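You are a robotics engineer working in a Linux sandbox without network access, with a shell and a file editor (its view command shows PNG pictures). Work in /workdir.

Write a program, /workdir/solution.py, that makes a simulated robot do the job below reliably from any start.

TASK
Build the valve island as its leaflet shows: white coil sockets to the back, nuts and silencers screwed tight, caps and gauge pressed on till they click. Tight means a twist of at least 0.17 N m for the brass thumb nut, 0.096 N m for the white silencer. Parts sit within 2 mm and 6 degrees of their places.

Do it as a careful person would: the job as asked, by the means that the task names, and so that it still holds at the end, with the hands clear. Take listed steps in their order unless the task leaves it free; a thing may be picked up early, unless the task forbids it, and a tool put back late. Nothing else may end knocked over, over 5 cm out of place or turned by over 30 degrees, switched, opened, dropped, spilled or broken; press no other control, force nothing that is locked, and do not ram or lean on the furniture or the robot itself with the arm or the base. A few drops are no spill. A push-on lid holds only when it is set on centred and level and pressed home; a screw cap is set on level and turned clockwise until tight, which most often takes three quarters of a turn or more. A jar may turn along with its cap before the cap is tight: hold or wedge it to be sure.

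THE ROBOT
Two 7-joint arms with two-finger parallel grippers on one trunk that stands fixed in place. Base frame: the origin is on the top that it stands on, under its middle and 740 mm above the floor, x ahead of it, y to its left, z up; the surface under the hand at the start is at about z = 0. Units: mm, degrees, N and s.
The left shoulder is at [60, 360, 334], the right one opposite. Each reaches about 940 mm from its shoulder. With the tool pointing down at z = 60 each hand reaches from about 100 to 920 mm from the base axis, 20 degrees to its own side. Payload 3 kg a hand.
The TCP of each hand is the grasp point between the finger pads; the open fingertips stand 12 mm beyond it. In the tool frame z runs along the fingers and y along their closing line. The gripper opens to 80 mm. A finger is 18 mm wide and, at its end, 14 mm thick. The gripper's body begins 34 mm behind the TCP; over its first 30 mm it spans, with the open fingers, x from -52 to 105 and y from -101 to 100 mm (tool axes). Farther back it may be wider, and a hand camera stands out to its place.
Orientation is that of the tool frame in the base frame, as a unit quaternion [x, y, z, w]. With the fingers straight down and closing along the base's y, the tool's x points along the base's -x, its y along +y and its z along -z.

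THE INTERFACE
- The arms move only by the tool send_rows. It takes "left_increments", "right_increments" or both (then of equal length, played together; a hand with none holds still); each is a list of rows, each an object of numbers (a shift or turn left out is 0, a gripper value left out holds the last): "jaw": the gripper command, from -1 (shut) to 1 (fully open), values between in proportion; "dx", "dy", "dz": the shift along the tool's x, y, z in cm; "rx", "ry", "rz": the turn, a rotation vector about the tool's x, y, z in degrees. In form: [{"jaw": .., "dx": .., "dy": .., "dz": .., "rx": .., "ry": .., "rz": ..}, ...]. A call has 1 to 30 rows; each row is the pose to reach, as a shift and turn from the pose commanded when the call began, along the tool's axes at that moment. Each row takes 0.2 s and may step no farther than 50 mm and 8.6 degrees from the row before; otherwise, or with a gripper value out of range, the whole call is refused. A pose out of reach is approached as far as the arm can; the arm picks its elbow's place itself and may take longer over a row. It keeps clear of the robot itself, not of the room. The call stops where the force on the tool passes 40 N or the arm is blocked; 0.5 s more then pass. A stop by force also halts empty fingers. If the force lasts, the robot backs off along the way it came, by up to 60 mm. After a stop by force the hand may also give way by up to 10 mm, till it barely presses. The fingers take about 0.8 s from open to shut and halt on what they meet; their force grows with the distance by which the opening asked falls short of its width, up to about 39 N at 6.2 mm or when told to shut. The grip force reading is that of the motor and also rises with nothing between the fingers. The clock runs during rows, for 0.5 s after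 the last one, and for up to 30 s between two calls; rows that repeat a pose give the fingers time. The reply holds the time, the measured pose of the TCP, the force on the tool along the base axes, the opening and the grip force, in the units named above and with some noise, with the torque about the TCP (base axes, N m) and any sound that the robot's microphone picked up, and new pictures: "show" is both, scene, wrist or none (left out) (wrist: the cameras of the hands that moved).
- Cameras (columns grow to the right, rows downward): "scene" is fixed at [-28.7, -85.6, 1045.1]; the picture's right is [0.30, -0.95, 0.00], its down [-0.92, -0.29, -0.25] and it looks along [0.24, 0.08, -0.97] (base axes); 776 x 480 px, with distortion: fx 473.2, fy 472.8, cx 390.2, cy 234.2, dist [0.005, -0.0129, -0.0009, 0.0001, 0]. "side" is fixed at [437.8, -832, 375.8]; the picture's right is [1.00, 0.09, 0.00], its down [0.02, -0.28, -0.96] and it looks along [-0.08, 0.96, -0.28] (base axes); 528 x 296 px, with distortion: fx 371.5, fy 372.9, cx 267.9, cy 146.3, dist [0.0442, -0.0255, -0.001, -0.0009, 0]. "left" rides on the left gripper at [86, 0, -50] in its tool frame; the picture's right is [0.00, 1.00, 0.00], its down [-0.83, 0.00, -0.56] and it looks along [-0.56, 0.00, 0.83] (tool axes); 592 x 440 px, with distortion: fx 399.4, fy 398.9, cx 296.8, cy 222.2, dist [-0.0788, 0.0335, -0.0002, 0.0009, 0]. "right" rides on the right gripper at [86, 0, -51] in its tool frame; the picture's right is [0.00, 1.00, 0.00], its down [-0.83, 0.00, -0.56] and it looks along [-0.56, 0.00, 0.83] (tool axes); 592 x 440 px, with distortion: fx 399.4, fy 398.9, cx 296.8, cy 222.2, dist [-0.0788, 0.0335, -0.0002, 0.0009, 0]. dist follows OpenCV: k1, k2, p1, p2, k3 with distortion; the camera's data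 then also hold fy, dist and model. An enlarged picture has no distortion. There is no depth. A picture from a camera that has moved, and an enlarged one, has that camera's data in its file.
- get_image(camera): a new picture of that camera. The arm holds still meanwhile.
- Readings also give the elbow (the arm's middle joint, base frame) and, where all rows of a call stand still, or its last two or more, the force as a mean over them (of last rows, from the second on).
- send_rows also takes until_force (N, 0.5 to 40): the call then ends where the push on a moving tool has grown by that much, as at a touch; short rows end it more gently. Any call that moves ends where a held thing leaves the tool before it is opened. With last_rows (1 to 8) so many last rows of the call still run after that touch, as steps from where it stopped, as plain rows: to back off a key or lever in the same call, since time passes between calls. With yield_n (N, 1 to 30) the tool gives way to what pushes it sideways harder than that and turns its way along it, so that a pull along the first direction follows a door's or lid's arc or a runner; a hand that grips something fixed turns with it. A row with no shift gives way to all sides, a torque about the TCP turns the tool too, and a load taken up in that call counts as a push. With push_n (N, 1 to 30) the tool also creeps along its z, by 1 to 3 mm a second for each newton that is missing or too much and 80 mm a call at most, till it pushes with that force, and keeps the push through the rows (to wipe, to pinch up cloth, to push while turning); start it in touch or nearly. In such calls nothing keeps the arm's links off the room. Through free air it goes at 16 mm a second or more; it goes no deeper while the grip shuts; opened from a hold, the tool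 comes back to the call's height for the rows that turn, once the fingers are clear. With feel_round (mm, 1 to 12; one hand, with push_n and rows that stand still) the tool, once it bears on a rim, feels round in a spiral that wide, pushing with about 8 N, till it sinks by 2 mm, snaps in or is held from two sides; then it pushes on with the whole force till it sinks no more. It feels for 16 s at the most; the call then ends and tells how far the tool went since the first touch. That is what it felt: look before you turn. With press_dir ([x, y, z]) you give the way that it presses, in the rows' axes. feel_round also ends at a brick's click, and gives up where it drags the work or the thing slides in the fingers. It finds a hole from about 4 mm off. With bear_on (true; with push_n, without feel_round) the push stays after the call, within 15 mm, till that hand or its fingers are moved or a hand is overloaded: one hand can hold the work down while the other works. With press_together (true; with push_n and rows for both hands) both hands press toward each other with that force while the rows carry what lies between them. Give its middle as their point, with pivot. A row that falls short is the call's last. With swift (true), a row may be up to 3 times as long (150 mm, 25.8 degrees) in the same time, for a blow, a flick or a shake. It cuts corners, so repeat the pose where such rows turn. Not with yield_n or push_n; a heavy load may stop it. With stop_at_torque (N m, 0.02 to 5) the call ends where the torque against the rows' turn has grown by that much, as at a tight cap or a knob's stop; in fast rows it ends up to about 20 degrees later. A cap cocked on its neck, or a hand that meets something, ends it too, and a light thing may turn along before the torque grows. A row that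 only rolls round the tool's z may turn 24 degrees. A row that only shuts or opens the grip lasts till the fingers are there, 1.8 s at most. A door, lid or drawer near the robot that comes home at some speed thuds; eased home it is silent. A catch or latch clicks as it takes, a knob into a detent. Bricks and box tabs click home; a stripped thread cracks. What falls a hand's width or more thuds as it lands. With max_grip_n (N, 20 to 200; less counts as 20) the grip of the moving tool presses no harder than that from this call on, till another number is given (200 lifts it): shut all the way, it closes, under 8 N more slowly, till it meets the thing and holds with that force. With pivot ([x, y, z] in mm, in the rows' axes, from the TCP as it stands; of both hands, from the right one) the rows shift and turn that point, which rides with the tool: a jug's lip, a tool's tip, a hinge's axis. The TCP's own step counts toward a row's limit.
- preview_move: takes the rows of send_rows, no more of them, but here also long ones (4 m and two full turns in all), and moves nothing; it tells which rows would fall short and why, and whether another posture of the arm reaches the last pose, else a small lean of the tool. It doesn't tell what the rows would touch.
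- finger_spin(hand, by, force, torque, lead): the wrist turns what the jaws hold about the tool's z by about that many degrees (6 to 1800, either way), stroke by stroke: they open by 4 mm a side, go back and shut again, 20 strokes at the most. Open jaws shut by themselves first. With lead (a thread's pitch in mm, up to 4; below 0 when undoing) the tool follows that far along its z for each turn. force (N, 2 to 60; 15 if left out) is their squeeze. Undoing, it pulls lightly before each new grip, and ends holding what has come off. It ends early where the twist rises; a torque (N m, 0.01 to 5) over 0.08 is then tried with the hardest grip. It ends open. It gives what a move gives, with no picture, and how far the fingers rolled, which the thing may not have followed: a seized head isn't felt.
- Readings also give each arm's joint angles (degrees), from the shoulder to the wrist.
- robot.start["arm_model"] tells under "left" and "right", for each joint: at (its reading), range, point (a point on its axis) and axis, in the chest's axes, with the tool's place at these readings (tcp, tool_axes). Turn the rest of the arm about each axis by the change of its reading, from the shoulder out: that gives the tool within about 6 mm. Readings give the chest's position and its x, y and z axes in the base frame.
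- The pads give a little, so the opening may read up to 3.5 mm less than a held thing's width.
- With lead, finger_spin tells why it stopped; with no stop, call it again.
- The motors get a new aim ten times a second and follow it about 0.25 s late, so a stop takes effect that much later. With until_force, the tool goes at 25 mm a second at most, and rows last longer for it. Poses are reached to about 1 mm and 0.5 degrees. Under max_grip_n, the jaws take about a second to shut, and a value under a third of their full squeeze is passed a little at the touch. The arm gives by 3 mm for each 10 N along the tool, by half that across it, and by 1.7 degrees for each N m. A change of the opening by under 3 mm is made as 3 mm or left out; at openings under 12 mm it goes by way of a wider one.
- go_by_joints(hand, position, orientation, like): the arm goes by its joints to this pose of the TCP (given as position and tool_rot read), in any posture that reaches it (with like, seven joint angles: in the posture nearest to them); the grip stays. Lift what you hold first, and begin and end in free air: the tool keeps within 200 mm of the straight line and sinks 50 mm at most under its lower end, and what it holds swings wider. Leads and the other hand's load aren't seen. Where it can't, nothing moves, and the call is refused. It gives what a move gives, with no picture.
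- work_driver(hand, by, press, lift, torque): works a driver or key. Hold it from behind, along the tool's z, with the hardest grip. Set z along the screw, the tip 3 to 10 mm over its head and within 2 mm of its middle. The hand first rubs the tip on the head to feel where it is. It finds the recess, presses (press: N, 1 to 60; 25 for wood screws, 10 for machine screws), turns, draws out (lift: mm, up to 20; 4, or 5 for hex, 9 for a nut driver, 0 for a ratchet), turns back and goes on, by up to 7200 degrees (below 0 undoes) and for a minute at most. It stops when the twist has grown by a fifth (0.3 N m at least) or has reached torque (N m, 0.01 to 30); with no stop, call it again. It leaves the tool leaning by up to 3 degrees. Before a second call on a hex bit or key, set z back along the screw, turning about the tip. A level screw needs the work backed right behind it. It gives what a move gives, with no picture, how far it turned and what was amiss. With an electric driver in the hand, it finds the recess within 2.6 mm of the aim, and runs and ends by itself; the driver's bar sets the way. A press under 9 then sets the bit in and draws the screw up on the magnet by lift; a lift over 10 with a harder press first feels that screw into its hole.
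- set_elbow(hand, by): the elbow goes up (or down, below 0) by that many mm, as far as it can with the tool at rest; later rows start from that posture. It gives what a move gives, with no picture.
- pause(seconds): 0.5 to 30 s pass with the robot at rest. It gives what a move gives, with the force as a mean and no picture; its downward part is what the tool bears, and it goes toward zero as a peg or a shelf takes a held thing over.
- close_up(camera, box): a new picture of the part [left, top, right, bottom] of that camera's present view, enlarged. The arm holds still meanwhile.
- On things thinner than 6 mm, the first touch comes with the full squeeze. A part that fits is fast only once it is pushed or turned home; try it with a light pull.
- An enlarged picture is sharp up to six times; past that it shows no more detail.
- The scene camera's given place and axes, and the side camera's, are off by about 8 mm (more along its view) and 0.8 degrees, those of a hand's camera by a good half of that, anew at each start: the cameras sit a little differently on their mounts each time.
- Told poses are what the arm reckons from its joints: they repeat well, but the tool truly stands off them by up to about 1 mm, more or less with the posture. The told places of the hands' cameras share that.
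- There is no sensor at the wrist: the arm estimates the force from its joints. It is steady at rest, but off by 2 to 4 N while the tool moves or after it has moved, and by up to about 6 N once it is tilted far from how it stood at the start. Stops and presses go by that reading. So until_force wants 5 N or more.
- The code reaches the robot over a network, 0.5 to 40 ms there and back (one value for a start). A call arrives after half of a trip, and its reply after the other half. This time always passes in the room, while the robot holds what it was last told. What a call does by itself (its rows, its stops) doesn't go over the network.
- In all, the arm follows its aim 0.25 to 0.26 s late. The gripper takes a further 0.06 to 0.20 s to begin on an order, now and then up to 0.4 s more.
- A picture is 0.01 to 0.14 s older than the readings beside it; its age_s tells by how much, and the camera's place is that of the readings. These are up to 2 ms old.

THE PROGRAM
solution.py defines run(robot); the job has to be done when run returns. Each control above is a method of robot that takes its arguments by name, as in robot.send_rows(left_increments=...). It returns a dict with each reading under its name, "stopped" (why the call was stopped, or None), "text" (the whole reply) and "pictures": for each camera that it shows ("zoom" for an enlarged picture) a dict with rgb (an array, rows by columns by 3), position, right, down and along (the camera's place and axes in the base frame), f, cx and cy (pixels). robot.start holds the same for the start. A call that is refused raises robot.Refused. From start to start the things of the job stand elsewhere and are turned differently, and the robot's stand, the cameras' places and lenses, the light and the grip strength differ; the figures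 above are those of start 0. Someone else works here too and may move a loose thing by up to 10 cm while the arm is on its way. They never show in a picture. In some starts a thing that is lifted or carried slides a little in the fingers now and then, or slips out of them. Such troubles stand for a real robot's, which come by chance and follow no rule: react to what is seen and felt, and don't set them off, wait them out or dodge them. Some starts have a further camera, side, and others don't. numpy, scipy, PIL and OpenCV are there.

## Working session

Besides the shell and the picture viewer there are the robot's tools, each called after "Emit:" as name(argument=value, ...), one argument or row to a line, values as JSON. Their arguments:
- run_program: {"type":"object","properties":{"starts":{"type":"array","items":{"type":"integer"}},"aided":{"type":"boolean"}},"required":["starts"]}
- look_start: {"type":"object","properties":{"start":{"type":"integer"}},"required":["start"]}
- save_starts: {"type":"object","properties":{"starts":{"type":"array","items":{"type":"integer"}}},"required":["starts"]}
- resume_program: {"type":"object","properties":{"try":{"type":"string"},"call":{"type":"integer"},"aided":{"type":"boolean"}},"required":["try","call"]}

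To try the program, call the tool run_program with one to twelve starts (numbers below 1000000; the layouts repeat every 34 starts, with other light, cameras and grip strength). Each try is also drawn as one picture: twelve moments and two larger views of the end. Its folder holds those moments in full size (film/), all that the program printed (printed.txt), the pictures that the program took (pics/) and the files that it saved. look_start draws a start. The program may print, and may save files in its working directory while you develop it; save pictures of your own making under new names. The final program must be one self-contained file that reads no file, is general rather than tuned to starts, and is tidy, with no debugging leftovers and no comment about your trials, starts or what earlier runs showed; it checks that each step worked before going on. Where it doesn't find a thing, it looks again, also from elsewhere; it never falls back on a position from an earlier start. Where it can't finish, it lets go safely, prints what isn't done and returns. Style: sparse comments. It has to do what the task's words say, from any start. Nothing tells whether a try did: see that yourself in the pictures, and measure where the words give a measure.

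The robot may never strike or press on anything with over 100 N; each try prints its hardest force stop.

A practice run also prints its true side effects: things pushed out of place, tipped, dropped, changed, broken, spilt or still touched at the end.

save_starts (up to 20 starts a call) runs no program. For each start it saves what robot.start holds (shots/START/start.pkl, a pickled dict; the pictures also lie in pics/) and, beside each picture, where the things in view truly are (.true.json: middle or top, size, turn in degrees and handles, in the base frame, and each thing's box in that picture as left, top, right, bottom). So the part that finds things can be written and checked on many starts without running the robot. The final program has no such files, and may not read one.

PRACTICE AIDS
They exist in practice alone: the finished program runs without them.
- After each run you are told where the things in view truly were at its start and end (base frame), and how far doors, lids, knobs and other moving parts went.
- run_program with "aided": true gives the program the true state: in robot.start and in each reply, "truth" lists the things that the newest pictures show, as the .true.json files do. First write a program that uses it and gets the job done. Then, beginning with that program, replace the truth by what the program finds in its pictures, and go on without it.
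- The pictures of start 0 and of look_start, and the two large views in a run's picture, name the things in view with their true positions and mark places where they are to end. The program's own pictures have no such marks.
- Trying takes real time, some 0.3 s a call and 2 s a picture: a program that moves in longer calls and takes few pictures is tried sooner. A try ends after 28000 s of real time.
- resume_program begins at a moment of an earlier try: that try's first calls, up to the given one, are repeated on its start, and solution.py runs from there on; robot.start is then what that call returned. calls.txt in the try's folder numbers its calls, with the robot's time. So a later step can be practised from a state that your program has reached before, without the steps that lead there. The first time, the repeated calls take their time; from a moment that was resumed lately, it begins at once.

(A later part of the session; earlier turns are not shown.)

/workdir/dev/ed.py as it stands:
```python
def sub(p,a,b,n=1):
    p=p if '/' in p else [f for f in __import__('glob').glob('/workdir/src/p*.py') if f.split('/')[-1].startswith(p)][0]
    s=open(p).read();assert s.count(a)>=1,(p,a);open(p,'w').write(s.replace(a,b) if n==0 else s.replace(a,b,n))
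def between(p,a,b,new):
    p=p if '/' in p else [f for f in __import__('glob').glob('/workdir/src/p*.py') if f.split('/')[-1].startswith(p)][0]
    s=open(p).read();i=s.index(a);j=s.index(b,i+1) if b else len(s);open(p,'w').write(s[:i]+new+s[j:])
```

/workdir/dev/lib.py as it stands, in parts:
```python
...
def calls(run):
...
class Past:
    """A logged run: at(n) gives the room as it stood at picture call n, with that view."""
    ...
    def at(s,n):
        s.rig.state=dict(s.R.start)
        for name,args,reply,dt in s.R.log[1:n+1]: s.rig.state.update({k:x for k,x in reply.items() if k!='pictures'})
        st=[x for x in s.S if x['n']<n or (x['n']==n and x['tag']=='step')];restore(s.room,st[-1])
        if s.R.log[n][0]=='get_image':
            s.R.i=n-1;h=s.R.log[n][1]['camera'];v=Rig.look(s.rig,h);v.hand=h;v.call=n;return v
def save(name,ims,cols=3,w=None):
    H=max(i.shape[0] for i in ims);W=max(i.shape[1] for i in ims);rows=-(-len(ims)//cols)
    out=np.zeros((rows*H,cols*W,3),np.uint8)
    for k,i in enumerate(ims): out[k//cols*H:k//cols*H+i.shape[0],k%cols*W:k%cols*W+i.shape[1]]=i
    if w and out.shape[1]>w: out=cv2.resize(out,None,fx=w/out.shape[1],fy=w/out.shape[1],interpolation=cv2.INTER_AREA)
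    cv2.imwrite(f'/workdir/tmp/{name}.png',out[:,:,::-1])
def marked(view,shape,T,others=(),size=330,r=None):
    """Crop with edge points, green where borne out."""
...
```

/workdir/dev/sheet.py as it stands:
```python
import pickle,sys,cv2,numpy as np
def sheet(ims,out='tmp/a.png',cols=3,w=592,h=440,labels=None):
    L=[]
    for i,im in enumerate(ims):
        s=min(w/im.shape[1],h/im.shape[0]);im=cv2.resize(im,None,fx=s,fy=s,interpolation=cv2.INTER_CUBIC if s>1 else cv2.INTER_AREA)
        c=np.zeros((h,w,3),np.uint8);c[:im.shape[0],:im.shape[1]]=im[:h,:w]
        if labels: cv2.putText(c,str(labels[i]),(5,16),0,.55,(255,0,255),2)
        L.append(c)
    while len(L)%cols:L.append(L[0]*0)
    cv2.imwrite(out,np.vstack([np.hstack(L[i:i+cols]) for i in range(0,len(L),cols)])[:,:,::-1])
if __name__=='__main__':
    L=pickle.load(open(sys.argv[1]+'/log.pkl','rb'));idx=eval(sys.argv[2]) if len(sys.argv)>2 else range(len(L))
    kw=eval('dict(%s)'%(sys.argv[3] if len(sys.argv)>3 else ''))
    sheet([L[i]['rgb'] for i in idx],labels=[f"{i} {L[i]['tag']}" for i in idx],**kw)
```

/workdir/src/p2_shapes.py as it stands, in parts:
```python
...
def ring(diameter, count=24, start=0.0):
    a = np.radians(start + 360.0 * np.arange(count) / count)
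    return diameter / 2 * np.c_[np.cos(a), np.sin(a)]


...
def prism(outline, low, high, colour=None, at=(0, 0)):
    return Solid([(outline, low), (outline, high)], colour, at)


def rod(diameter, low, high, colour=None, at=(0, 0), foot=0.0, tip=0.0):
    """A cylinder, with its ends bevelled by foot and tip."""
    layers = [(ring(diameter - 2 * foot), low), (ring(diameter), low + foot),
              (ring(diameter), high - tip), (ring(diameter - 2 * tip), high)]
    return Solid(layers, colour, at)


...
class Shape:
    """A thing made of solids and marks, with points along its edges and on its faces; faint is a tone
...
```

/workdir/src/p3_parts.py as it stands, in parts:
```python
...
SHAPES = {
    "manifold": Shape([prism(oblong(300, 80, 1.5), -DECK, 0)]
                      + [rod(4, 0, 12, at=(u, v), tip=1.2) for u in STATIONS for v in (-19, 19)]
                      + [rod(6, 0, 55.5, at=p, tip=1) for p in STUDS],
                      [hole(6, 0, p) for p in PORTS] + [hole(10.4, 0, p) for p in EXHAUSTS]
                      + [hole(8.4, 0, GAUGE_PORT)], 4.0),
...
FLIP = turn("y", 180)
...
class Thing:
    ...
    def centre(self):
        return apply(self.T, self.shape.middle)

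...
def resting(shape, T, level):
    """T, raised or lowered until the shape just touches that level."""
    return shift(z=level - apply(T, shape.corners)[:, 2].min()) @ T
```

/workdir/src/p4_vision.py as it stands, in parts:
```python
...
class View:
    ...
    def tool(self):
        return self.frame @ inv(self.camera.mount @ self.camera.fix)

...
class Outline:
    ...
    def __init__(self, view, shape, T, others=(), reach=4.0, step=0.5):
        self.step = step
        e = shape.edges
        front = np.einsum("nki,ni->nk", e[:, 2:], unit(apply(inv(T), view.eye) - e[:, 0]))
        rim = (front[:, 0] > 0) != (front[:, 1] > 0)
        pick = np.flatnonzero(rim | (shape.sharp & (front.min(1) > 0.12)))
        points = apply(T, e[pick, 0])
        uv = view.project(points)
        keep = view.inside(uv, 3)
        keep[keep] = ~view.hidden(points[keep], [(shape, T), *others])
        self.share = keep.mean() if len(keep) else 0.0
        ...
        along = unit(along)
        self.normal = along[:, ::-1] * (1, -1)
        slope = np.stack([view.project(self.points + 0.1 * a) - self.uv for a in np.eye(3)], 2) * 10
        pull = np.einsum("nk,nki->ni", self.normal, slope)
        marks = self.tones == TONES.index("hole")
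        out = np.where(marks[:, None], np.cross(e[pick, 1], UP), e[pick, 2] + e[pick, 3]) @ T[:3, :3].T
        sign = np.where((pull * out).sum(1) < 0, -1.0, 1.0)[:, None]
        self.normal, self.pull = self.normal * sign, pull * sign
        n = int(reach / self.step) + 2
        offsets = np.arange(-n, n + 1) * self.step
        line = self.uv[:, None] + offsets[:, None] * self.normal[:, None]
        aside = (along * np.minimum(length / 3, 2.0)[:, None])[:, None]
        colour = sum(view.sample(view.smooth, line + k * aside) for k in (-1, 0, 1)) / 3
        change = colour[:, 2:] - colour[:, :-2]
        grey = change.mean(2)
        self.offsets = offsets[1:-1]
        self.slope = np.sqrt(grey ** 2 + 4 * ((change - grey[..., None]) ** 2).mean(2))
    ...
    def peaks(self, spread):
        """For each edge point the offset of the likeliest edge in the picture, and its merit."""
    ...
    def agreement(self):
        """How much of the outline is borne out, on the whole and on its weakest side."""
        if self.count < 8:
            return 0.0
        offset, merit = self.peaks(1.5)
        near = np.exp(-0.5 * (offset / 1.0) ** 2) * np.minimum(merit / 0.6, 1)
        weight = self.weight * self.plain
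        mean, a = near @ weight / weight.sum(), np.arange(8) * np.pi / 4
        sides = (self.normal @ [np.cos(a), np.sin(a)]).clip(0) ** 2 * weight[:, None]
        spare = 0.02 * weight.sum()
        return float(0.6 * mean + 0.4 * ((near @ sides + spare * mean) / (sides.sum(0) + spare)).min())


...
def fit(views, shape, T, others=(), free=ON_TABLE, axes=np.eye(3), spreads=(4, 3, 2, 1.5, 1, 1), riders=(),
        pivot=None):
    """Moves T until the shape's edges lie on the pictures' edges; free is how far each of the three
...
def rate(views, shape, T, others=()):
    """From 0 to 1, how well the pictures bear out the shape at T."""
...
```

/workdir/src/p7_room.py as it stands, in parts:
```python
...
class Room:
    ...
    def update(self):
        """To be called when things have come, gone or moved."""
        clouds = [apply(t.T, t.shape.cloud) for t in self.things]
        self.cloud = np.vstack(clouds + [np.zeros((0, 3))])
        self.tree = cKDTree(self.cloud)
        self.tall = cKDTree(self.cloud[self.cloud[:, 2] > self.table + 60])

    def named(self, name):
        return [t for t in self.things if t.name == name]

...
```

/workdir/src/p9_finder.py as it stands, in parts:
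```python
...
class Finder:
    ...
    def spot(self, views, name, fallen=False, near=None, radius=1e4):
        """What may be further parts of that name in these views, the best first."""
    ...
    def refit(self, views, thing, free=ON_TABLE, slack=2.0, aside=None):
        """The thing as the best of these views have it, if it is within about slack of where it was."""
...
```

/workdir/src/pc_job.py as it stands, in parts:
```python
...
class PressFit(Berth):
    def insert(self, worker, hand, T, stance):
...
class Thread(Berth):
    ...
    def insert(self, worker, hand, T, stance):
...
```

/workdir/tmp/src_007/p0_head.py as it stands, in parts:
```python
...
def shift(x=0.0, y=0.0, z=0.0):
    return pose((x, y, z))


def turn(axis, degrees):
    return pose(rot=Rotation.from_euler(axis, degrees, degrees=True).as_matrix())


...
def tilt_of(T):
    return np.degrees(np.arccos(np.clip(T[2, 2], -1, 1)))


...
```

View /workdir/runs/008_start1/film.png

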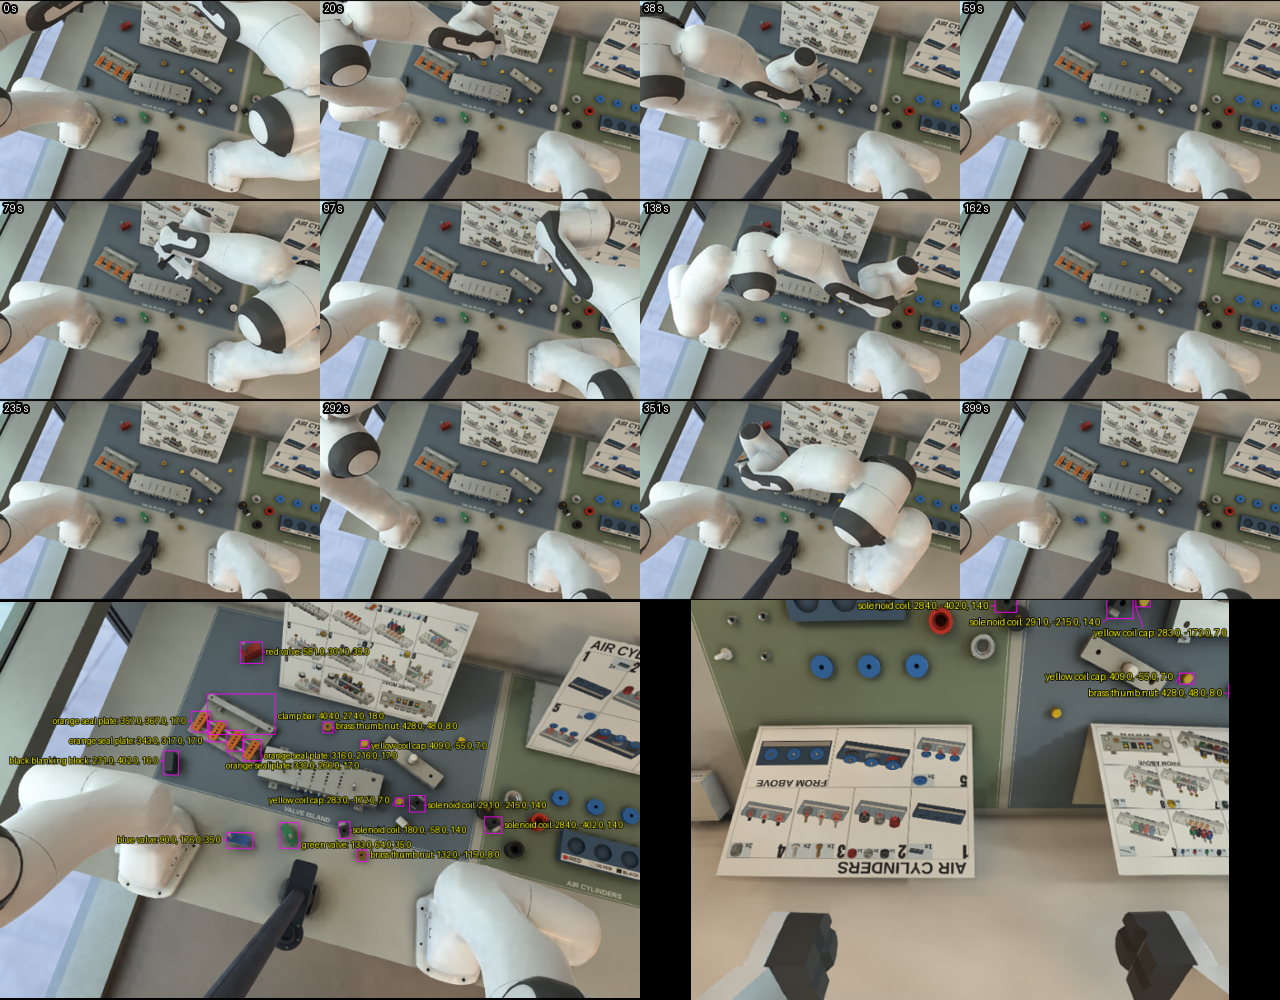

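```bash
cd /workdir/dev; python3 - <<'E'
from lib import *
def show(r,a,b,h):
    L=calls(r)
    for i in range(a,b):
        n,k,rep,dt=L[i]
        if h+'_position' in rep: print(i,n,len(k.get(h+'_increments',[])),rep['time_s'],rep[h+'_position'],rep[h+'_opening'],rep[h+'_gripper_force'],rep[h+'_wrist_force'],rep.get('heard'),(rep['stopped'] or '')[:60])
show('008_start1',70,74,'left');print()
show('008_start21',99,103,'left');show('008_start21',117,121,'left');print()
show('008_start21',249,253,'right');show('008_start21',67,71,'right')
print(calls('008_start1')[72][2]['text'][-500:])
E
ls ../runs/008_start1 ../runs/008_start1/film; grep -c . ../runs/008_start1/calls.txt; grep -h "left the tool" ../runs/007*/calls.txt | wc -l; sed -n 68,74p ../runs/008_start1/calls.txt | cut -c1-200
```

```text
70 send_rows 27 145.7 [281.4, -332.8, 32.3] 54.0 0.1 [0.3, -0.6, 0.9] None 
71 send_rows 1 146.8 [281.3, -332.7, 32.1] 38.5 35.7 [0.4, 0.0, 0.0] None 
72 send_rows 8 148.5 [281.5, -332.5, 127.6] 0.0 25.7 [1.9, -0.9, -0.9] None stopped in row 7 (left hand): the held thing left the tool; 
73 send_rows 2 149.4 [281.4, -331.5, 143.2] 0.0 25.9 [0.3, -0.2, -1.9] None 

99 send_rows 30 187.3 [431.0, -157.9, 43.8] 31.6 0.1 [-0.3, -1.1, 0.7] None 
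100 send_rows 1 189.0 [430.9, -157.9, 43.8] 17.0 35.1 [-0.4, -1.0, 0.8] None 
101 send_rows 7 190.4 [430.9, -157.2, 114.1] 0.0 27.6 [0.1, 0.0, -1.1] None stopped in row 5 (left hand): the held thing left the tool; 
102 send_rows 3 191.5 [430.7, -157.0, 142.4] 0.0 27.5 [-0.4, 0.0, -1.0] None 
117 send_rows 26 221.0 [430.9, -157.8, 43.0] 32.0 0.0 [-0.5, 0.1, 0.8] None 
118 send_rows 1 221.9 [430.9, -157.8, 43.2] 17.0 35.1 [-0.5, -0.1, 0.9] None 
119 send_rows 8 224.1 [430.7, -157.3, 166.7] 17.0 34.7 [-0.5, -0.8, -1.3] None 
120 go_by_joints 0 227.3 [316.6, -98.8, 166.8] 17.0 34.9 [-0.1, -1.5, -0.2] None 

249 send_rows 26 554.7 [439.5, 103.7, 14.6] 32.4 0.1 [-2.0, -0.2, -1.1] None 
250 send_rows 1 555.8 [439.5, 103.7, 14.6] 16.6 35.1 [-1.9, -0.2, -0.9] None 
251 send_rows 8 557.8 [438.9, 103.4, 144.0] 0.0 24.1 [-1.5, 0.6, -0.7] None stopped in row 8 (right hand): the held thing left the tool;
252 go_by_joints 0 559.6 [550.9, -213.5, 432.2] 0.0 24.1 [-1.1, 1.4, -0.7] None 
67 send_rows 26 130.7 [577.8, -253.6, 34.4] 54.0 0.1 [-0.5, -0.6, -1.0] None 
68 send_rows 1 132.1 [577.8, -253.6, 34.4] 38.4 35.2 [-1.5, -0.6, -0.1] None 
69 send_rows 8 134.2 [577.8, -254.7, 164.8] 38.4 34.6 [1.0, 0.2, -0.8] None 
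70 go_by_joints 0 136.2 [577.6, -254.2, 255.5] 38.4 34.9 [0.7, 1.5, 0.3] None 
.001, 0.001]
right_wrist_force: [0.7, 0.7, -2.7]
right_wrist_torque: [0.02, 0.15, 0.2]
right_opening: 79.9
right_gripper_force: 0.1
right_joint angles: [-5.4, -41.8, -8.7, 112.2, -6.2, 109.0, -14.2]
right_elbow: [-90.0, -358.0, 623.8]
left joints allow a turn about the tool's z of: [150.0, -220.0]
chest position: [0.1, -0.2, 333.9]
chest axes: [[1.0, 0.0, 0.0], [0.0, 1.0, 0.0], [0.0, 0.0, 1.0]]
stopped in row 7 (left hand): the held thing left the tool; the commanded pose is now the measured one
../runs/008_start1:
calls.pkl
calls.txt
dbg.txt
film
film.png
pics
printed.txt
solution.py
states.pkl

../runs/008_start1/film:
00_0s.png
01_20s.png
02_38s.png
03_59s.png
04_79s.png
05_97s.png
06_138s.png
07_162s.png
08_235s.png
09_292s.png
10_351s.png
11_399s.png
142
0
68 139.3 s send_rows
69 139.3 s get_image
70 145.7 s send_rows
71 146.8 s send_rows
72 148.5 s send_rows
73 149.4 s send_rows
74 151.4 s go_by_joints
```

```bash
cd /workdir/dev; python3 - <<'E'
from lib import *
for r in ('008_start1','008_start21','008_start27','007_start1','007_start20'):
    t=0;out=[]
    for name,a,rep,dt in calls(r):
        t+=dt
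        if name=='get_image': out.append('%s%.0f'%(a['camera'][0],dt))
    print(r,' '.join(out))
E
ls -la --time-style=full-iso ../runs/008_start*/{solution.py,printed.txt,film.png} | awk '{print $7,$9}'; ls -la --time-style=full-iso ../runs/008_start*/pics/00[01]* | awk '{print $7,$9}' | head -20
```

```text
008_start1 l89 l72 l65 l73 l1 l59 l56 l122 l2 l2 r2 r195 r92 r1 r3 r48 r51 r1 r1 l54 r1 r51 l1 l2 r1 r1 r1 l36 l56 l56 l2 l1 l1 l47 r46 l1 l1 r1 r1 r2 l1 r32
008_start21 l53 l41 l57 l32 l1 l54 l49 l49 l2 l1 l1 r1 r51 r60 r1 r2 r61 r45 r1 r1 r48 r48 r1 r1 l42 r2 r41 l1 l36 l1 l24 l1 l1 l36 l1 r28 r31 r1 r1 r1 r1 r1 l43 l32 r39 r36 r1
008_start27 l208 l90 l51 l47 l2 l48 l44 l39 l1 l1 r1 r53 r51 r2 r1 r50 r59 r63 r1 r50 r48 r1 r43 r43 r1 r1 r1 r1 r27 r39 r1 r40 r34 r1 r1 r1 r1 r1 r1 r1 r1 r1 r1 r1 r1 r1 r1 r1 r1 r1 r1 r1 r1 r38 l27 l1 r1
007_start1 l51 l15 l41 l14 l2 l43 l29 l140 l2 l2 r2 r53 r19 r1 r2 r36 r26 r1 r1 l1 l19 l22 r1 r1 r1 l1 l1 r1 l63 r19 l1 r2 r2 r94 l2 r2 l1 r17 r1 r1 r1
007_start20 l14 l41 l28 l141 l2 l1 l62 l17 l2 l1 r2 r35 r26 r1 r1 r16 r25 r1 r1 r2 r1 r18 l61 r1 r20 r1 r95 l23 l16 r1 l1 l1 l1 r15 l1 r1 r1 r1 l16 r17 r1 r1 r1 r14 r1 r1 r1 r1 l12
00:00:00.000000000 ../runs/008_start1/film.png
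15:30:27.470659444 ../runs/008_start1/printed.txt
15:00:43.565151789 ../runs/008_start1/solution.py
00:00:00.000000000 ../runs/008_start21/film.png
15:41:58.914688607 ../runs/008_start21/printed.txt
15:16:45.665858287 ../runs/008_start21/solution.py
00:00:00.000000000 ../runs/008_start27/film.png
15:36:21.506674376 ../runs/008_start27/printed.txt
15:10:27.352914247 ../runs/008_start27/solution.py
00:00:00.000000000 ../runs/008_start1/pics/000_left.json
00:00:00.000000000 ../runs/008_start1/pics/000_left.png
00:00:00.000000000 ../runs/008_start1/pics/000_right.json
00:00:00.000000000 ../runs/008_start1/pics/000_right.png
00:00:00.000000000 ../runs/008_start1/pics/000_scene.json
00:00:00.000000000 ../runs/008_start1/pics/000_scene.png
00:00:00.000000000 ../runs/008_start1/pics/000_side.json
00:00:00.000000000 ../runs/008_start1/pics/000_side.png
00:00:00.000000000 ../runs/008_start21/pics/000_left.json
00:00:00.000000000 ../runs/008_start21/pics/000_left.png
00:00:00.000000000 ../runs/008_start21/pics/000_right.json
00:00:00.000000000 ../runs/008_start21/pics/000_right.png
00:00:00.000000000 ../runs/008_start21/pics/000_scene.json
00:00:00.000000000 ../runs/008_start21/pics/000_scene.png
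00:00:00.000000000 ../runs/008_start21/pics/000_side.json
00:00:00.000000000 ../runs/008_start21/pics/000_side.png
00:00:00.000000000 ../runs/008_start27/pics/000_left.json
00:00:00.000000000 ../runs/008_start27/pics/000_left.png
00:00:00.000000000 ../runs/008_start27/pics/000_right.json
00:00:00.000000000 ../runs/008_start27/pics/000_right.png
```

```bash
cd /workdir/dev; python3 - <<'E'
from lib import *
for r in ('008_start21','008_start27'):
    st={};print(r)
    for i,(name,a,rep,dt) in enumerate(calls(r)):
        st.update(rep)
        if name=='get_image':
            p=rep['pictures'][a['camera']];print(i,a['camera'][0],'%3.0f'%dt,'t%.0f'%st['time_s'],np.round(p['position']).astype(int),np.round(p['along'],1),end=' | ')
    print()
E
```

```text
008_start21
6 l  53 t12 [259 -92 194] [ 0.1  0.5 -0.8] | 9 l  41 t17 [459  64 175] [-0.7 -0.2 -0.6] | 11 l  57 t20 [317 127 194] [-0.1 -0.5 -0.8] | 14 l  32 t25 [289  18 279] [-0.  0. -1.] | 17 l   1 t30 [288  16 279] [-0.  0. -1.] | 20 l  54 t38 [208 -63 194] [ 0.4  0.4 -0.8] | 23 l  49 t43 [218 266 438] [ 0.1 -0.1 -1. ] | 26 l  49 t46 [378 420 439] [ 0.1  0.1 -1. ] | 28 l   2 t49 [367 237 438] [ 0.1  0.  -1. ] | 31 l   1 t53 [218 419 439] [ 0.1  0.1 -1. ] | 34 l   1 t57 [220 -12 439] [ 0.1  0.1 -1. ] | 38 r   1 t67 [342 114 194] [-0.3 -0.5 -0.8] | 41 r  51 t70 [ 410 -107  175] [-0.5  0.5 -0.6] | 43 r  60 t74 [315 -91 194] [-0.1  0.5 -0.8] | 46 r   1 t79 [287  16 278] [-0.  0. -1.] | 49 r   2 t84 [286  17 278] [-0. -0. -1.] | 52 r  61 t87 [231 114 194] [ 0.3 -0.5 -0.8] | 55 r  45 t93 [ 247 -344  438] [ 0.  -0.1 -1. ] | 57 r   1 t95 [ 380 -355  438] [ 0.1 -0.1 -1. ] | 60 r   1 t98 [ 247 -243  438] [ 0.   0.1 -1. ] | 66 r  48 t124 [ 531 -330  159] [ 0.3  0.5 -0.8] | 76 r  48 t144 [269  74 124] [ 0.1  0.5 -0.8] | 82 r   1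 t152 [270  74 102] [ 0.2  0.5 -0.8] | 89 r   1 t166 [269  73 176] [ 0.2  0.5 -0.8] | 98 l  42 t180 [433 -71 168] [-0.  -0.6 -0.8] | 107 r   2 t200 [ 367 -203  438] [ 0.1  0.  -1. ] | 109 r  41 t204 [ 394 -177  265] [ 0.2  0.1 -1. ] | 116 l   1 t215 [432 -70 169] [ 0.  -0.6 -0.8] | 124 l  36 t231 [234 -75 126] [ 0.5 -0.1 -0.8] | 170 l   1 t425 [233 -76 180] [ 0.6 -0.1 -0.8] | 176 l  24 t437 [227 -25 139] [-0.4 -0.4 -0.8] | 182 l   1 t447 [229 -18 138] [-0.4 -0.4 -0.8] | 188 l   1 t454 [247  36 138] [-0.4 -0.4 -0.8] | 196 l  36 t473 [490  12  77] [-0.4  0.4 -0.8] | 201 l   1 t478 [490  12 140] [-0.4  0.4 -0.8] | 210 r  28 t494 [366 135 138] [ 0.4 -0.4 -0.8] | 218 r  31 t510 [366  72  77] [ 0.5  0.1 -0.8] | 223 r   1 t516 [365  72 139] [ 0.6  0.1 -0.8] | 229 r   1 t522 [366  72 139] [ 0.5  0.1 -0.8] | 237 r   1 t537 [362  59  74] [ 0.5  0.3 -0.8] | 242 r   1 t542 [360  59 137] [ 0.5  0.3 -0.8] | 248 r   1 t548 [361  60 138] [ 0.5  0.3 -0.8] | 256 l  43 t564 [367 237 440] [ 0.1  0.  -1. ] | 258 l  32 t566 [420 177 245] [ 0.2 -0.1 -1. ] | 266 r  39 t581 [378  53 106] [ 0.5  0.7 -0.6] | 276 r  36 t601 [ 418 -240  167] [ 0.   0.6 -0.8] | 281 r   1 t622 [ 418 -240  164] [ 0.   0.6 -0.8] | 
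008_start27
9 l 208 t18 [328 -58 194] [-0.1  0.5 -0.8] | 12 l  90 t22 [470  97 175] [-0.7 -0.2 -0.6] | 14 l  51 t26 [327 160 194] [-0.1 -0.5 -0.8] | 16 l  47 t28 [299  52 278] [-0. -0. -1.] | 18 l   2 t31 [298  50 278] [ 0. -0. -1.] | 21 l  48 t35 [243 -48 194] [ 0.3  0.5 -0.8] | 24 l  44 t40 [214 269 438] [ 0.1  0.  -1. ] | 27 l  39 t44 [384 454 439] [ 0.1  0.1 -1. ] | 31 l   1 t50 [258  90 439] [-0.  -0.1 -1. ] | 35 l   1 t57 [224 451 439] [ 0.1  0.1 -1. ] | 39 r   1 t64 [326 158 193] [-0.1 -0.5 -0.8] | 41 r  53 t67 [422 -75 176] [-0.5  0.5 -0.6] | 43 r  51 t70 [326 -58 194] [-0.1  0.5 -0.8] | 45 r   2 t73 [298  49 278] [-0.  0. -1.] | 47 r   1 t76 [297  51 278] [ 0. -0. -1.] | 50 r  50 t80 [241 147 193] [ 0.3 -0.5 -0.8] | 53 r  59 t88 [ 264 -390  438] [-0.   0.1 -1. ] | 56 r  63 t91 [ 394 -196  438] [ 0.1  0.1 -1. ] | 58 r   1 t93 [ 232 -198  438] [ 0.1  0.1 -1. ] | 64 r  50 t124 [366 229 151] [-0.   0.6 -0.8] | 73 r  48 t142 [292 167 112] [-0.  -0.6 -0.8] | 78 r   1 t149 [291 166 163] [ 0.  -0.6 -0.8] | 85 r  43 t159 [351 436 162] [ 0.  -0.4 -0.9] | 96 r  43 t180 [293 -27 128] [-0.   0.4 -0.9] | 101 r   1 t186 [289 -22 176] [ 0.   0.4 -0.9] | 108 r   1 t197 [350 469 173] [ 0.  -0.2 -1. ] | 117 r   1 t216 [292 -48 139] [ 0.   0.2 -1. ] | 123 r   1 t229 [296 -38 186] [-0.   0.2 -1. ] | 130 r  27 t237 [314 258 180] [ 0.2  0.  -1. ] | 139 r  39 t253 [232 -21 144] [ 0.2 -0.  -1. ] | 144 r   1 t260 [241 -21 192] [ 0.2 -0.  -1. ] | 151 r  40 t269 [502 130 148] [-0.5 -0.1 -0.8] | 155 r  34 t275 [458  51 438] [-0.1  0.  -1. ] | 157 r   1 t277 [539 109 224] [-0.5 -0.  -0.9] | 162 r   1 t281 [502 130 149] [-0.5 -0.1 -0.8] | 166 r   1 t287 [458  51 438] [-0.1  0.  -1. ] | 168 r   1 t289 [539 110 223] [-0.5 -0.  -0.9] | 173 r   1 t293 [502 128 149] [-0.5 -0.1 -0.8] | 177 r   1 t299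 [458  51 438] [-0.1  0.  -1. ] | 179 r   1 t301 [539 109 223] [-0.5 -0.  -0.9] | 184 r   1 t305 [502 129 147] [-0.6 -0.1 -0.8] | 188 r   1 t310 [458  51 438] [-0.1  0.  -1. ] | 190 r   1 t313 [539 109 224] [-0.5 -0.  -0.9] | 195 r   1 t317 [502 128 149] [-0.6 -0.1 -0.8] | 199 r   1 t322 [457  51 438] [-0.1  0.  -1. ] | 201 r   1 t324 [539 110 224] [-0.5 -0.  -0.9] | 206 r   1 t328 [502 129 149] [-0.5 -0.1 -0.8] | 210 r   1 t334 [457  52 438] [-0.1  0.  -1. ] | 212 r   1 t336 [539 110 224] [-0.5 -0.  -0.9] | 217 r   1 t340 [502 129 149] [-0.5 -0.1 -0.8] | 221 r   1 t346 [458  51 438] [-0.1  0.  -1. ] | 223 r   1 t348 [538 109 223] [-0.5 -0.  -0.9] | 228 r   1 t352 [502 128 148] [-0.6 -0.1 -0.8] | 235 r  38 t364 [337  92 139] [ 0.5  0.1 -0.8] | 240 l  27 t371 [374 272 439] [ 0.1 -0.  -1. ] | 242 l   1 t373 [382 131 252] [ 0.2 -0.1 -1. ] | 250 r   1 t384 [502 130 148] [-0.5 -0.1 -0.8] | 
```

```bash
cd /workdir
cd dev; python3 - <<'E'
from lib import *
a,b=[cv2.imread(f'/workdir/runs/008_start1/film/{f}.png')[:,:,::-1] for f in ('03_59s','08_235s')];print(a.shape)
d=np.abs(cv2.GaussianBlur(a.astype(np.float32),(0,0),1)-cv2.GaussianBlur(b.astype(np.float32),(0,0),1)).max(2)
D=np.dstack([np.clip(d*5,0,255).astype(np.uint8)]*3)
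P=Past('008_start27');v=P.at(151);t=P.room.named('block')[0];s=P.F.refit([v],t,slack=3.);ims=[marked(v,t.shape,s.T,size=320)]
P=Past('008_start21')
for n in (176,182,188):
    v=P.at(n);t=[t for t in P.room.named('silencer') if t.loose][0];ims.append(marked(v,t.shape,t.T,size=320,r=110))
for n in (196,218,276,281):
    v=P.at(n);part,held=P.room.loads[v.hand];ims.append(marked(v,part.shape,v.tool@held,size=320,r=100))
save('a',ims,4);x=cv2.imread('/workdir/tmp/a.png')[:,:,::-1]
top=cv2.resize(np.hstack([b,D]),(1280,int(1280*b.shape[0]/2/b.shape[1])),interpolation=cv2.INTER_AREA)
cv2.imwrite('/workdir/tmp/a.png',np.vstack([top,x])[:,:,::-1])
E
```

```text
(400, 640, 3)
```

View /workdir/tmp/a.png

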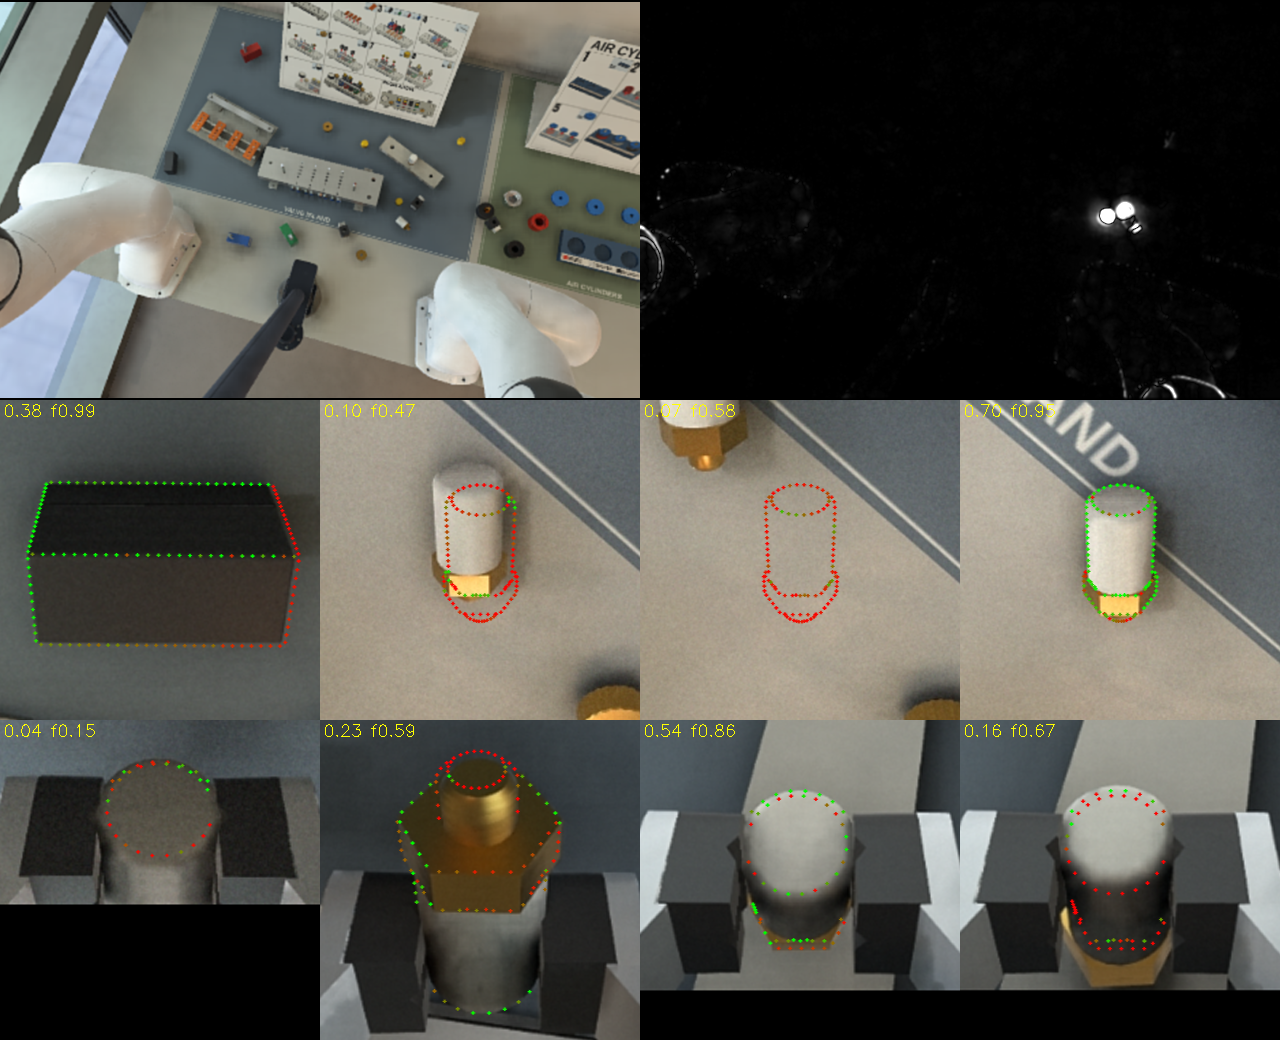

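```bash
cd /workdir
cat src/p8_survey.py | sed -n 75,188p; python3 - <<'E'
import sys; sys.path.insert(0,'dev')
from ed import *
sub('p4',"""        offset, merit = self.peaks(1.5)
        near = np.exp(-0.5 * (offset / 1.0) ** 2)""","""        offset, merit = self.peaks(1.5 * self.slack)
        near = np.exp(-0.5 * (offset / self.slack) ** 2)""")
sub('p4',"        self.step = step\n","        self.step, self.slack = step, max(1.0, 0.5 * view.focal[0] / np.linalg.norm(view.eye - T[:3, 3]))\n")
sub('p4',"n = int(reach / self.step) + 2","n = int(max(reach, 2.5 * self.slack * (reach > 0)) / self.step) + 2")
E
cd dev; cat > x.py <<'E'
from lib import *
P=Past('008_start27');v=P.at(151);t=P.room.named('block')[0];s=P.F.refit([v],t,slack=3.);print('block',s.score)
P=Past('008_start1');ims=[]
for n in [p for p in P.pics if p>73][:4]:
    v=P.at(n);t0=time.time();c=P.F.spot([v],'gauge',True,np.array([281,-333,0.]),130)
    print(n,v.eye.round(),[(x.centre.round(),round(tilt_of(x.T)),round(x.score,2)) for x in c],round(time.time()-t0))
    T=resting(SHAPES['gauge'],shift(298,-370,0)@FLIP,0);T=fit([v],SHAPES['gauge'],T,spreads=(10,8,6,4,2,1));print(T[:3,3]);ims.append(marked(v,SHAPES['gauge'],T,size=300,r=60))
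save('a',ims,4)
E
python3 x.py
```

```text
            raise Trouble("the manifold was not found")
        T = shift(*T[:2, 3], DECK) @ turn("z", yaw_of(T))
        # Until the leaflets are found, the whole back of the bench counts as taken up by them.
        room.things = [Thing("manifold", T), Thing("fittings", T)]
        room.things += [Thing("leaflet", T @ shift(u, 150, -DECK)) for u in (-220, 200, 620)]
        self.set_island(T)

    def learn_camera(self, hand):
        room, rig = self.room, self.rig

        def posture(yaw, distance, slant):
            T = rig.gaze(hand, room.island[:3, 3], yaw, distance, slant)
            q, cost = room.postures(hand, T, 10)
            if len(q) and cost[0] < 9 and min(room.hand_gaps(T, 80)) > 20:
                return q[0, 6], T
            return None

        shots = []
        for distance, slant, picks in ((200, 34, (0, 0.5, 1)), (250, 0, (0.25, 0.75)), (230, 50, (0.5,))):
            options = [p for yaw in range(0, 360, 15) if (p := posture(yaw, distance, slant))]
            options.sort(key=lambda p: p[0])
            shots += [options[round(f * (len(options) - 1))] for f in picks if options]
        for _, T in sorted(shots, key=lambda p: p[0]):
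            try:
                room.reach(hand, T)
            except Trouble:
                continue
            self.add(rig.look(hand))
        if sum(view.camera is rig.cameras[hand] for view, _ in self.sightings) < 3:
            raise Trouble(f"the {hand} camera could not be set up on the manifold")

    def add(self, view):
        self.views.append(view)
        if view.inside(view.project(self.room.island[:3, 3]), 30) and (T := sight_manifold(view)) is not None:
            self.sightings.append((view, T))

    def settle_cameras(self):
        for hand in HANDS:
            self.rig.learn_mount(hand)
        middle = np.median([T[:3, 3] for _, T in self.sightings], axis=0)
        sightings = [(view, T) for view, T in self.sightings if np.linalg.norm(T[:3, 3] - middle) < 45]
        while True:
            if min(sum(view.camera is c for view, _ in sightings) for c in self.rig.cameras.values()) < 3:
                raise Trouble("the views of the manifold do not agree")
            T, misses = calibrate(sightings, self.room.island)
            if max(misses) < 1.0:
                break
            sightings.pop(np.argmax(misses))
        self.set_island(T)
        for view in self.views:
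            view.locate()
        mat = apply(T, [[u, v, -DECK] for u in range(-380, 380, 10) for v in range(-100, 160, 10)])
        for camera in self.rig.cameras.values():
            seen = []
            for view in self.views:
                if view.camera is camera:
                    uv = view.project(mat)
                    seen += list(view.sample(view.smooth, uv)[self.visible(view, mat)])
                    view.cache.clear()
            camera.mat = np.log(np.median(seen, axis=0) + 8)

    def visible(self, view, points):
        seen = view.inside(view.project(points), 22)
        seen[seen] = ~view.hidden(points[seen], posed(t for t in self.room.things if t.name == "manifold"))
        return seen

    def plan_outlooks(self):
        """Poses from which a hand's camera overlooks a part of the bench, and the spots that each shows."""
        room, rig = self.room, self.rig
        spots = apply(room.island, [[u, v, 15 - DECK] for u in range(-600, 561, 20) for v in range(-340, 341, 20)])
        local = apply(inv(room.island), spots)
        self.spots = spots[(spots[:, 0] > -60) & ((local[:, 1] < 230) | (abs(abs(local[:, 0]) - 330) < 130))]
        self.outlooks = []
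        for hand in HANDS:
            for u in (-430, -220, 0, 220, 400):
                for v, yaw in [(v, yaw) for v in (-190, -40, 120) for yaw in range(0, 360, 45)]:
                    T = rig.gaze(hand, apply(room.island, (u, v, -DECK)), yaw, 440, 5)
                    q, cost = room.postures(hand, T, 15)
                    if len(q) and cost[0] < 7 and min(room.hand_gaps(T, 80)) > 24:
                        view = copy.copy(rig.lenses[hand])
                        view.locate(T @ rig.cameras[hand].mount)
                        view.screens = rig.screens(hand, T, 80, {**room.parking, hand: q[0]})
                        self.outlooks.append((hand, T, q[0], self.visible(view, self.spots)))

    def next_view(self, wanted, hands=HANDS):
        """Takes the picture that shows most of the wanted spots, and wants these less from then on."""
        rig = self.rig
        gains = [(wanted @ shown) * (hand in hands) * (1 - np.abs(q - rig.joints(hand)).max() / 1500)
                 for hand, _, q, shown in self.outlooks]
        for i in np.argsort(gains)[::-1][:6]:
            hand, T, q, shown = self.outlooks[i]
            try:
                self.room.park(other(hand))
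                rig.jaws(hand, 80) if rig.opening(hand) < 75 else None
                self.room.travel(hand, q, T)
            except Trouble:
                continue
            wanted[shown] *= 0.2
            return rig.look(hand)
        raise Trouble("no place to look from")

    def explore(self):
        self.locate_island()
        self.plan_outlooks()
        wanted = np.ones(len(self.spots))
        for hand, side in zip(HANDS, (1, -1)):
            self.learn_camera(hand)
            mine = wanted * (side * self.spots[:, 1] > -60)
            for _ in range(5):
                if max(mine @ shown for h, _, _, shown in self.outlooks if h == hand) < 60:
                    break
                self.add(self.next_view(mine, [hand]))
                wanted[self.visible(self.views[-1], self.spots)] *= 0.2
        self.settle_cameras()
block 0.4543042639355393
77 [ 222. -202.  436.] [(array([ 320., -390.,   20.]), 90, np.float64(0.46)), (array([ 366., -427.,   15.]), 45, np.float64(0.43)), (array([ 352., -253.,   30.]), 45, np.float64(0.34)), (array([ 388., -356.,   15.]), 45, np.float64(0.3)), (array([ 390., -178.,   22.]), 0, np.float64(0.25)), (array([ 414., -123.,   23.]), 0, np.float64(0.17)), (array([ 365., -233.,   23.]), 0, np.float64(0.08))] 3
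[ 309.09 -370.54   36.4 ]
79 [ 315. -409.  253.] [(array([ 373., -432.,   15.]), 45, np.float64(0.36)), (array([ 341., -389.,   15.]), 45, np.float64(0.3)), (array([ 414., -123.,   23.]), 0, 0.0), (array([ 390., -178.,   23.]), 0, 0.0), (array([ 365., -233.,   23.]), 0, 0.0)] 2
[ 297.85 -368.07   36.4 ]
84 [ 201. -476.  265.] [(array([ 338., -441.,   18.]), 0, np.float64(0.35)), (array([ 414., -123.,   23.]), 0, 0.0), (array([ 390., -178.,   23.]), 0, 0.0), (array([ 365., -233.,   23.]), 0, 0.0)] 1
[ 304.56 -377.75   36.4 ]
86 [ 284. -414.  266.] [(array([ 356., -414.,   15.]), 45, np.float64(0.32)), (array([ 347., -273.,   33.]), 0, np.float64(0.28)), (array([ 343., -279.,   15.]), 45, np.float64(0.27)), (array([ 365., -233.,   23.]), 0, np.float64(0.12)), (array([ 414., -123.,   23.]), 0, 0.0), (array([ 390., -178.,   23.]), 0, 0.0)] 2
[ 297.17 -365.56   36.4 ]
```

View /workdir/tmp/a.png

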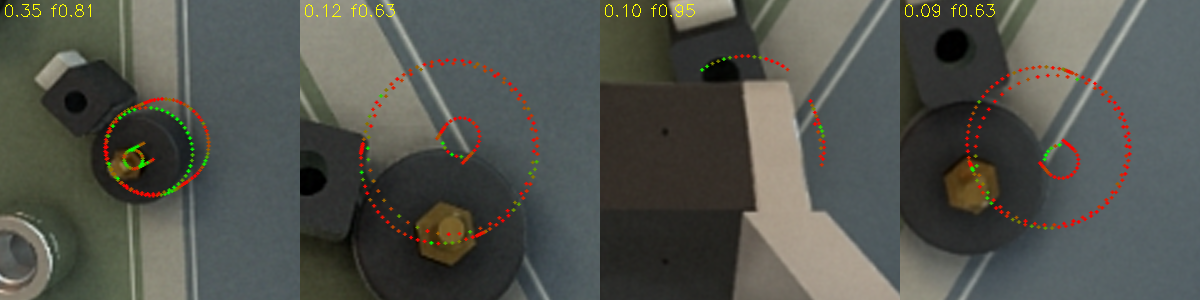

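```bash
cd /workdir/dev; sed -n 1,200p ../src/p2_shapes.py | grep -n -A12 "^def rod\|^def prism\|^def ring\|^class Shape" | cut -c1-150 | head -70; cat > x.py <<'E'
from lib import *
P=Past('008_start1');V=[P.at(n) for n in (77,79,86)]
best=[]
for z0 in (7,8,9,10,11,12):
  for af in (13,14,15):
    S=Shape([rod(8,0,z0,'brass',foot=1),prism(ring(af/.866,6),z0,17,'brass'),rod(40,17,36,'black',foot=1,tip=1),rod(35.5,36,36.4,'white')])
    for yaw in (0,15,30,45):
        T=resting(S,shift(313,-376,0)@turn('z',yaw)@FLIP,0);T=fit(V,S,T,spreads=(6,4,3,2,1,1));best.append((rate(V,S,T),z0,af,yaw,S,T))
best.sort(key=lambda b:-b[0]);print([(round(b[0],2),)+b[1:4] for b in best[:6]],best[0][5][:3,3])
ims=[marked(v,*best[0][4:],size=300) for v in V]
P=Past('008_start21');v=P.at(76);part,held=P.room.loads[v.hand];ims.append(marked(v,part.shape,v.tool@held,size=300))
for n in (89,124,170,266):
    v=P.at(n);t=P.room.loads[v.hand];t=(t[0].shape,v.tool@t[1]) if t else [(t.shape,t.T) for t in P.room.things if t.name==('gauge' if n==89 else 'silencer') and (n==89 or (n==170)==(tilt_of(t.T)<5))][0];ims.append(marked(v,*t,size=300))
save('a',ims,4)
E
python3 x.py
```

```text
5:def ring(diameter, count=24, start=0.0):
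6-    a = np.radians(start + 360.0 * np.arange(count) / count)
7-    return diameter / 2 * np.c_[np.cos(a), np.sin(a)]
8-
9-
10-def oblong(width, depth, corner=0.0):
11-    signs = np.array([[1, 1], [-1, 1], [-1, -1], [1, -1]])
12-    half = np.array([width, depth]) / 2 - corner
13-    if not corner:
14-        return signs * half
15-    return np.vstack([s * (half + ring(2 * corner, 12)[:4]) for s in signs])
16-
17-
--
49:def prism(outline, low, high, colour=None, at=(0, 0)):
50-    return Solid([(outline, low), (outline, high)], colour, at)
51-
52-
53:def rod(diameter, low, high, colour=None, at=(0, 0), foot=0.0, tip=0.0):
54-    """A cylinder, with its ends bevelled by foot and tip."""
55-    layers = [(ring(diameter - 2 * foot), low), (ring(diameter), low + foot),
56-              (ring(diameter), high - tip), (ring(diameter - 2 * tip), high)]
57-    return Solid(layers, colour, at)
58-
59-
60-def hole(diameter, z, at=(0, 0), facing=1):
61-    """Edge rows of a dark round mark on a level face."""
62-    rim = np.c_[ring(diameter, 16), np.zeros(16)]
63-    return [[p + (*at, z), np.cross(UP, p) * np.pi / 8, facing * UP, facing * UP] for p in rim]
64-
65-
66:class Shape:
67-    """A thing made of solids and marks, with points along its edges and on its faces; faint is a tone
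68-    whose edges hardly show."""
69-
70-    def __init__(self, solids, holes=(), spacing=2.0, faint=""):
71-        self.solids, self.planes = solids, np.vstack([s.planes for s in solids])
72-        self.firsts = np.cumsum([0] + [len(s.planes) for s in solids[:-1]])
73-        groups = [(s.edges(spacing), s.colour) for s in solids] + [(h, "hole") for h in holes]
74-        edges = np.array([row for rows, _ in groups for row in rows])
75-        tones = np.array([TONES.index(colour) for rows, colour in groups for _ in rows])
76-        keep = self.depth(edges[:, 0] + 0.3 * unit(edges[:, 2] + edges[:, 3])) > 0
77-        self.edges, self.edge_tones = edges[keep], tones[keep]
78-        self.edge_weights = np.array([0.25 if tone == faint else 1.0 for tone in TONES])[self.edge_tones]
[(np.float64(0.59), 11, 13, 30), (np.float64(0.58), 11, 13, 45), (np.float64(0.58), 12, 13, 45), (np.float64(0.58), 10, 13, 45), (np.float64(0.58), 12, 13, 30), (np.float64(0.57), 10, 13, 30)] [ 313.59 -378.99   36.4 ]
```

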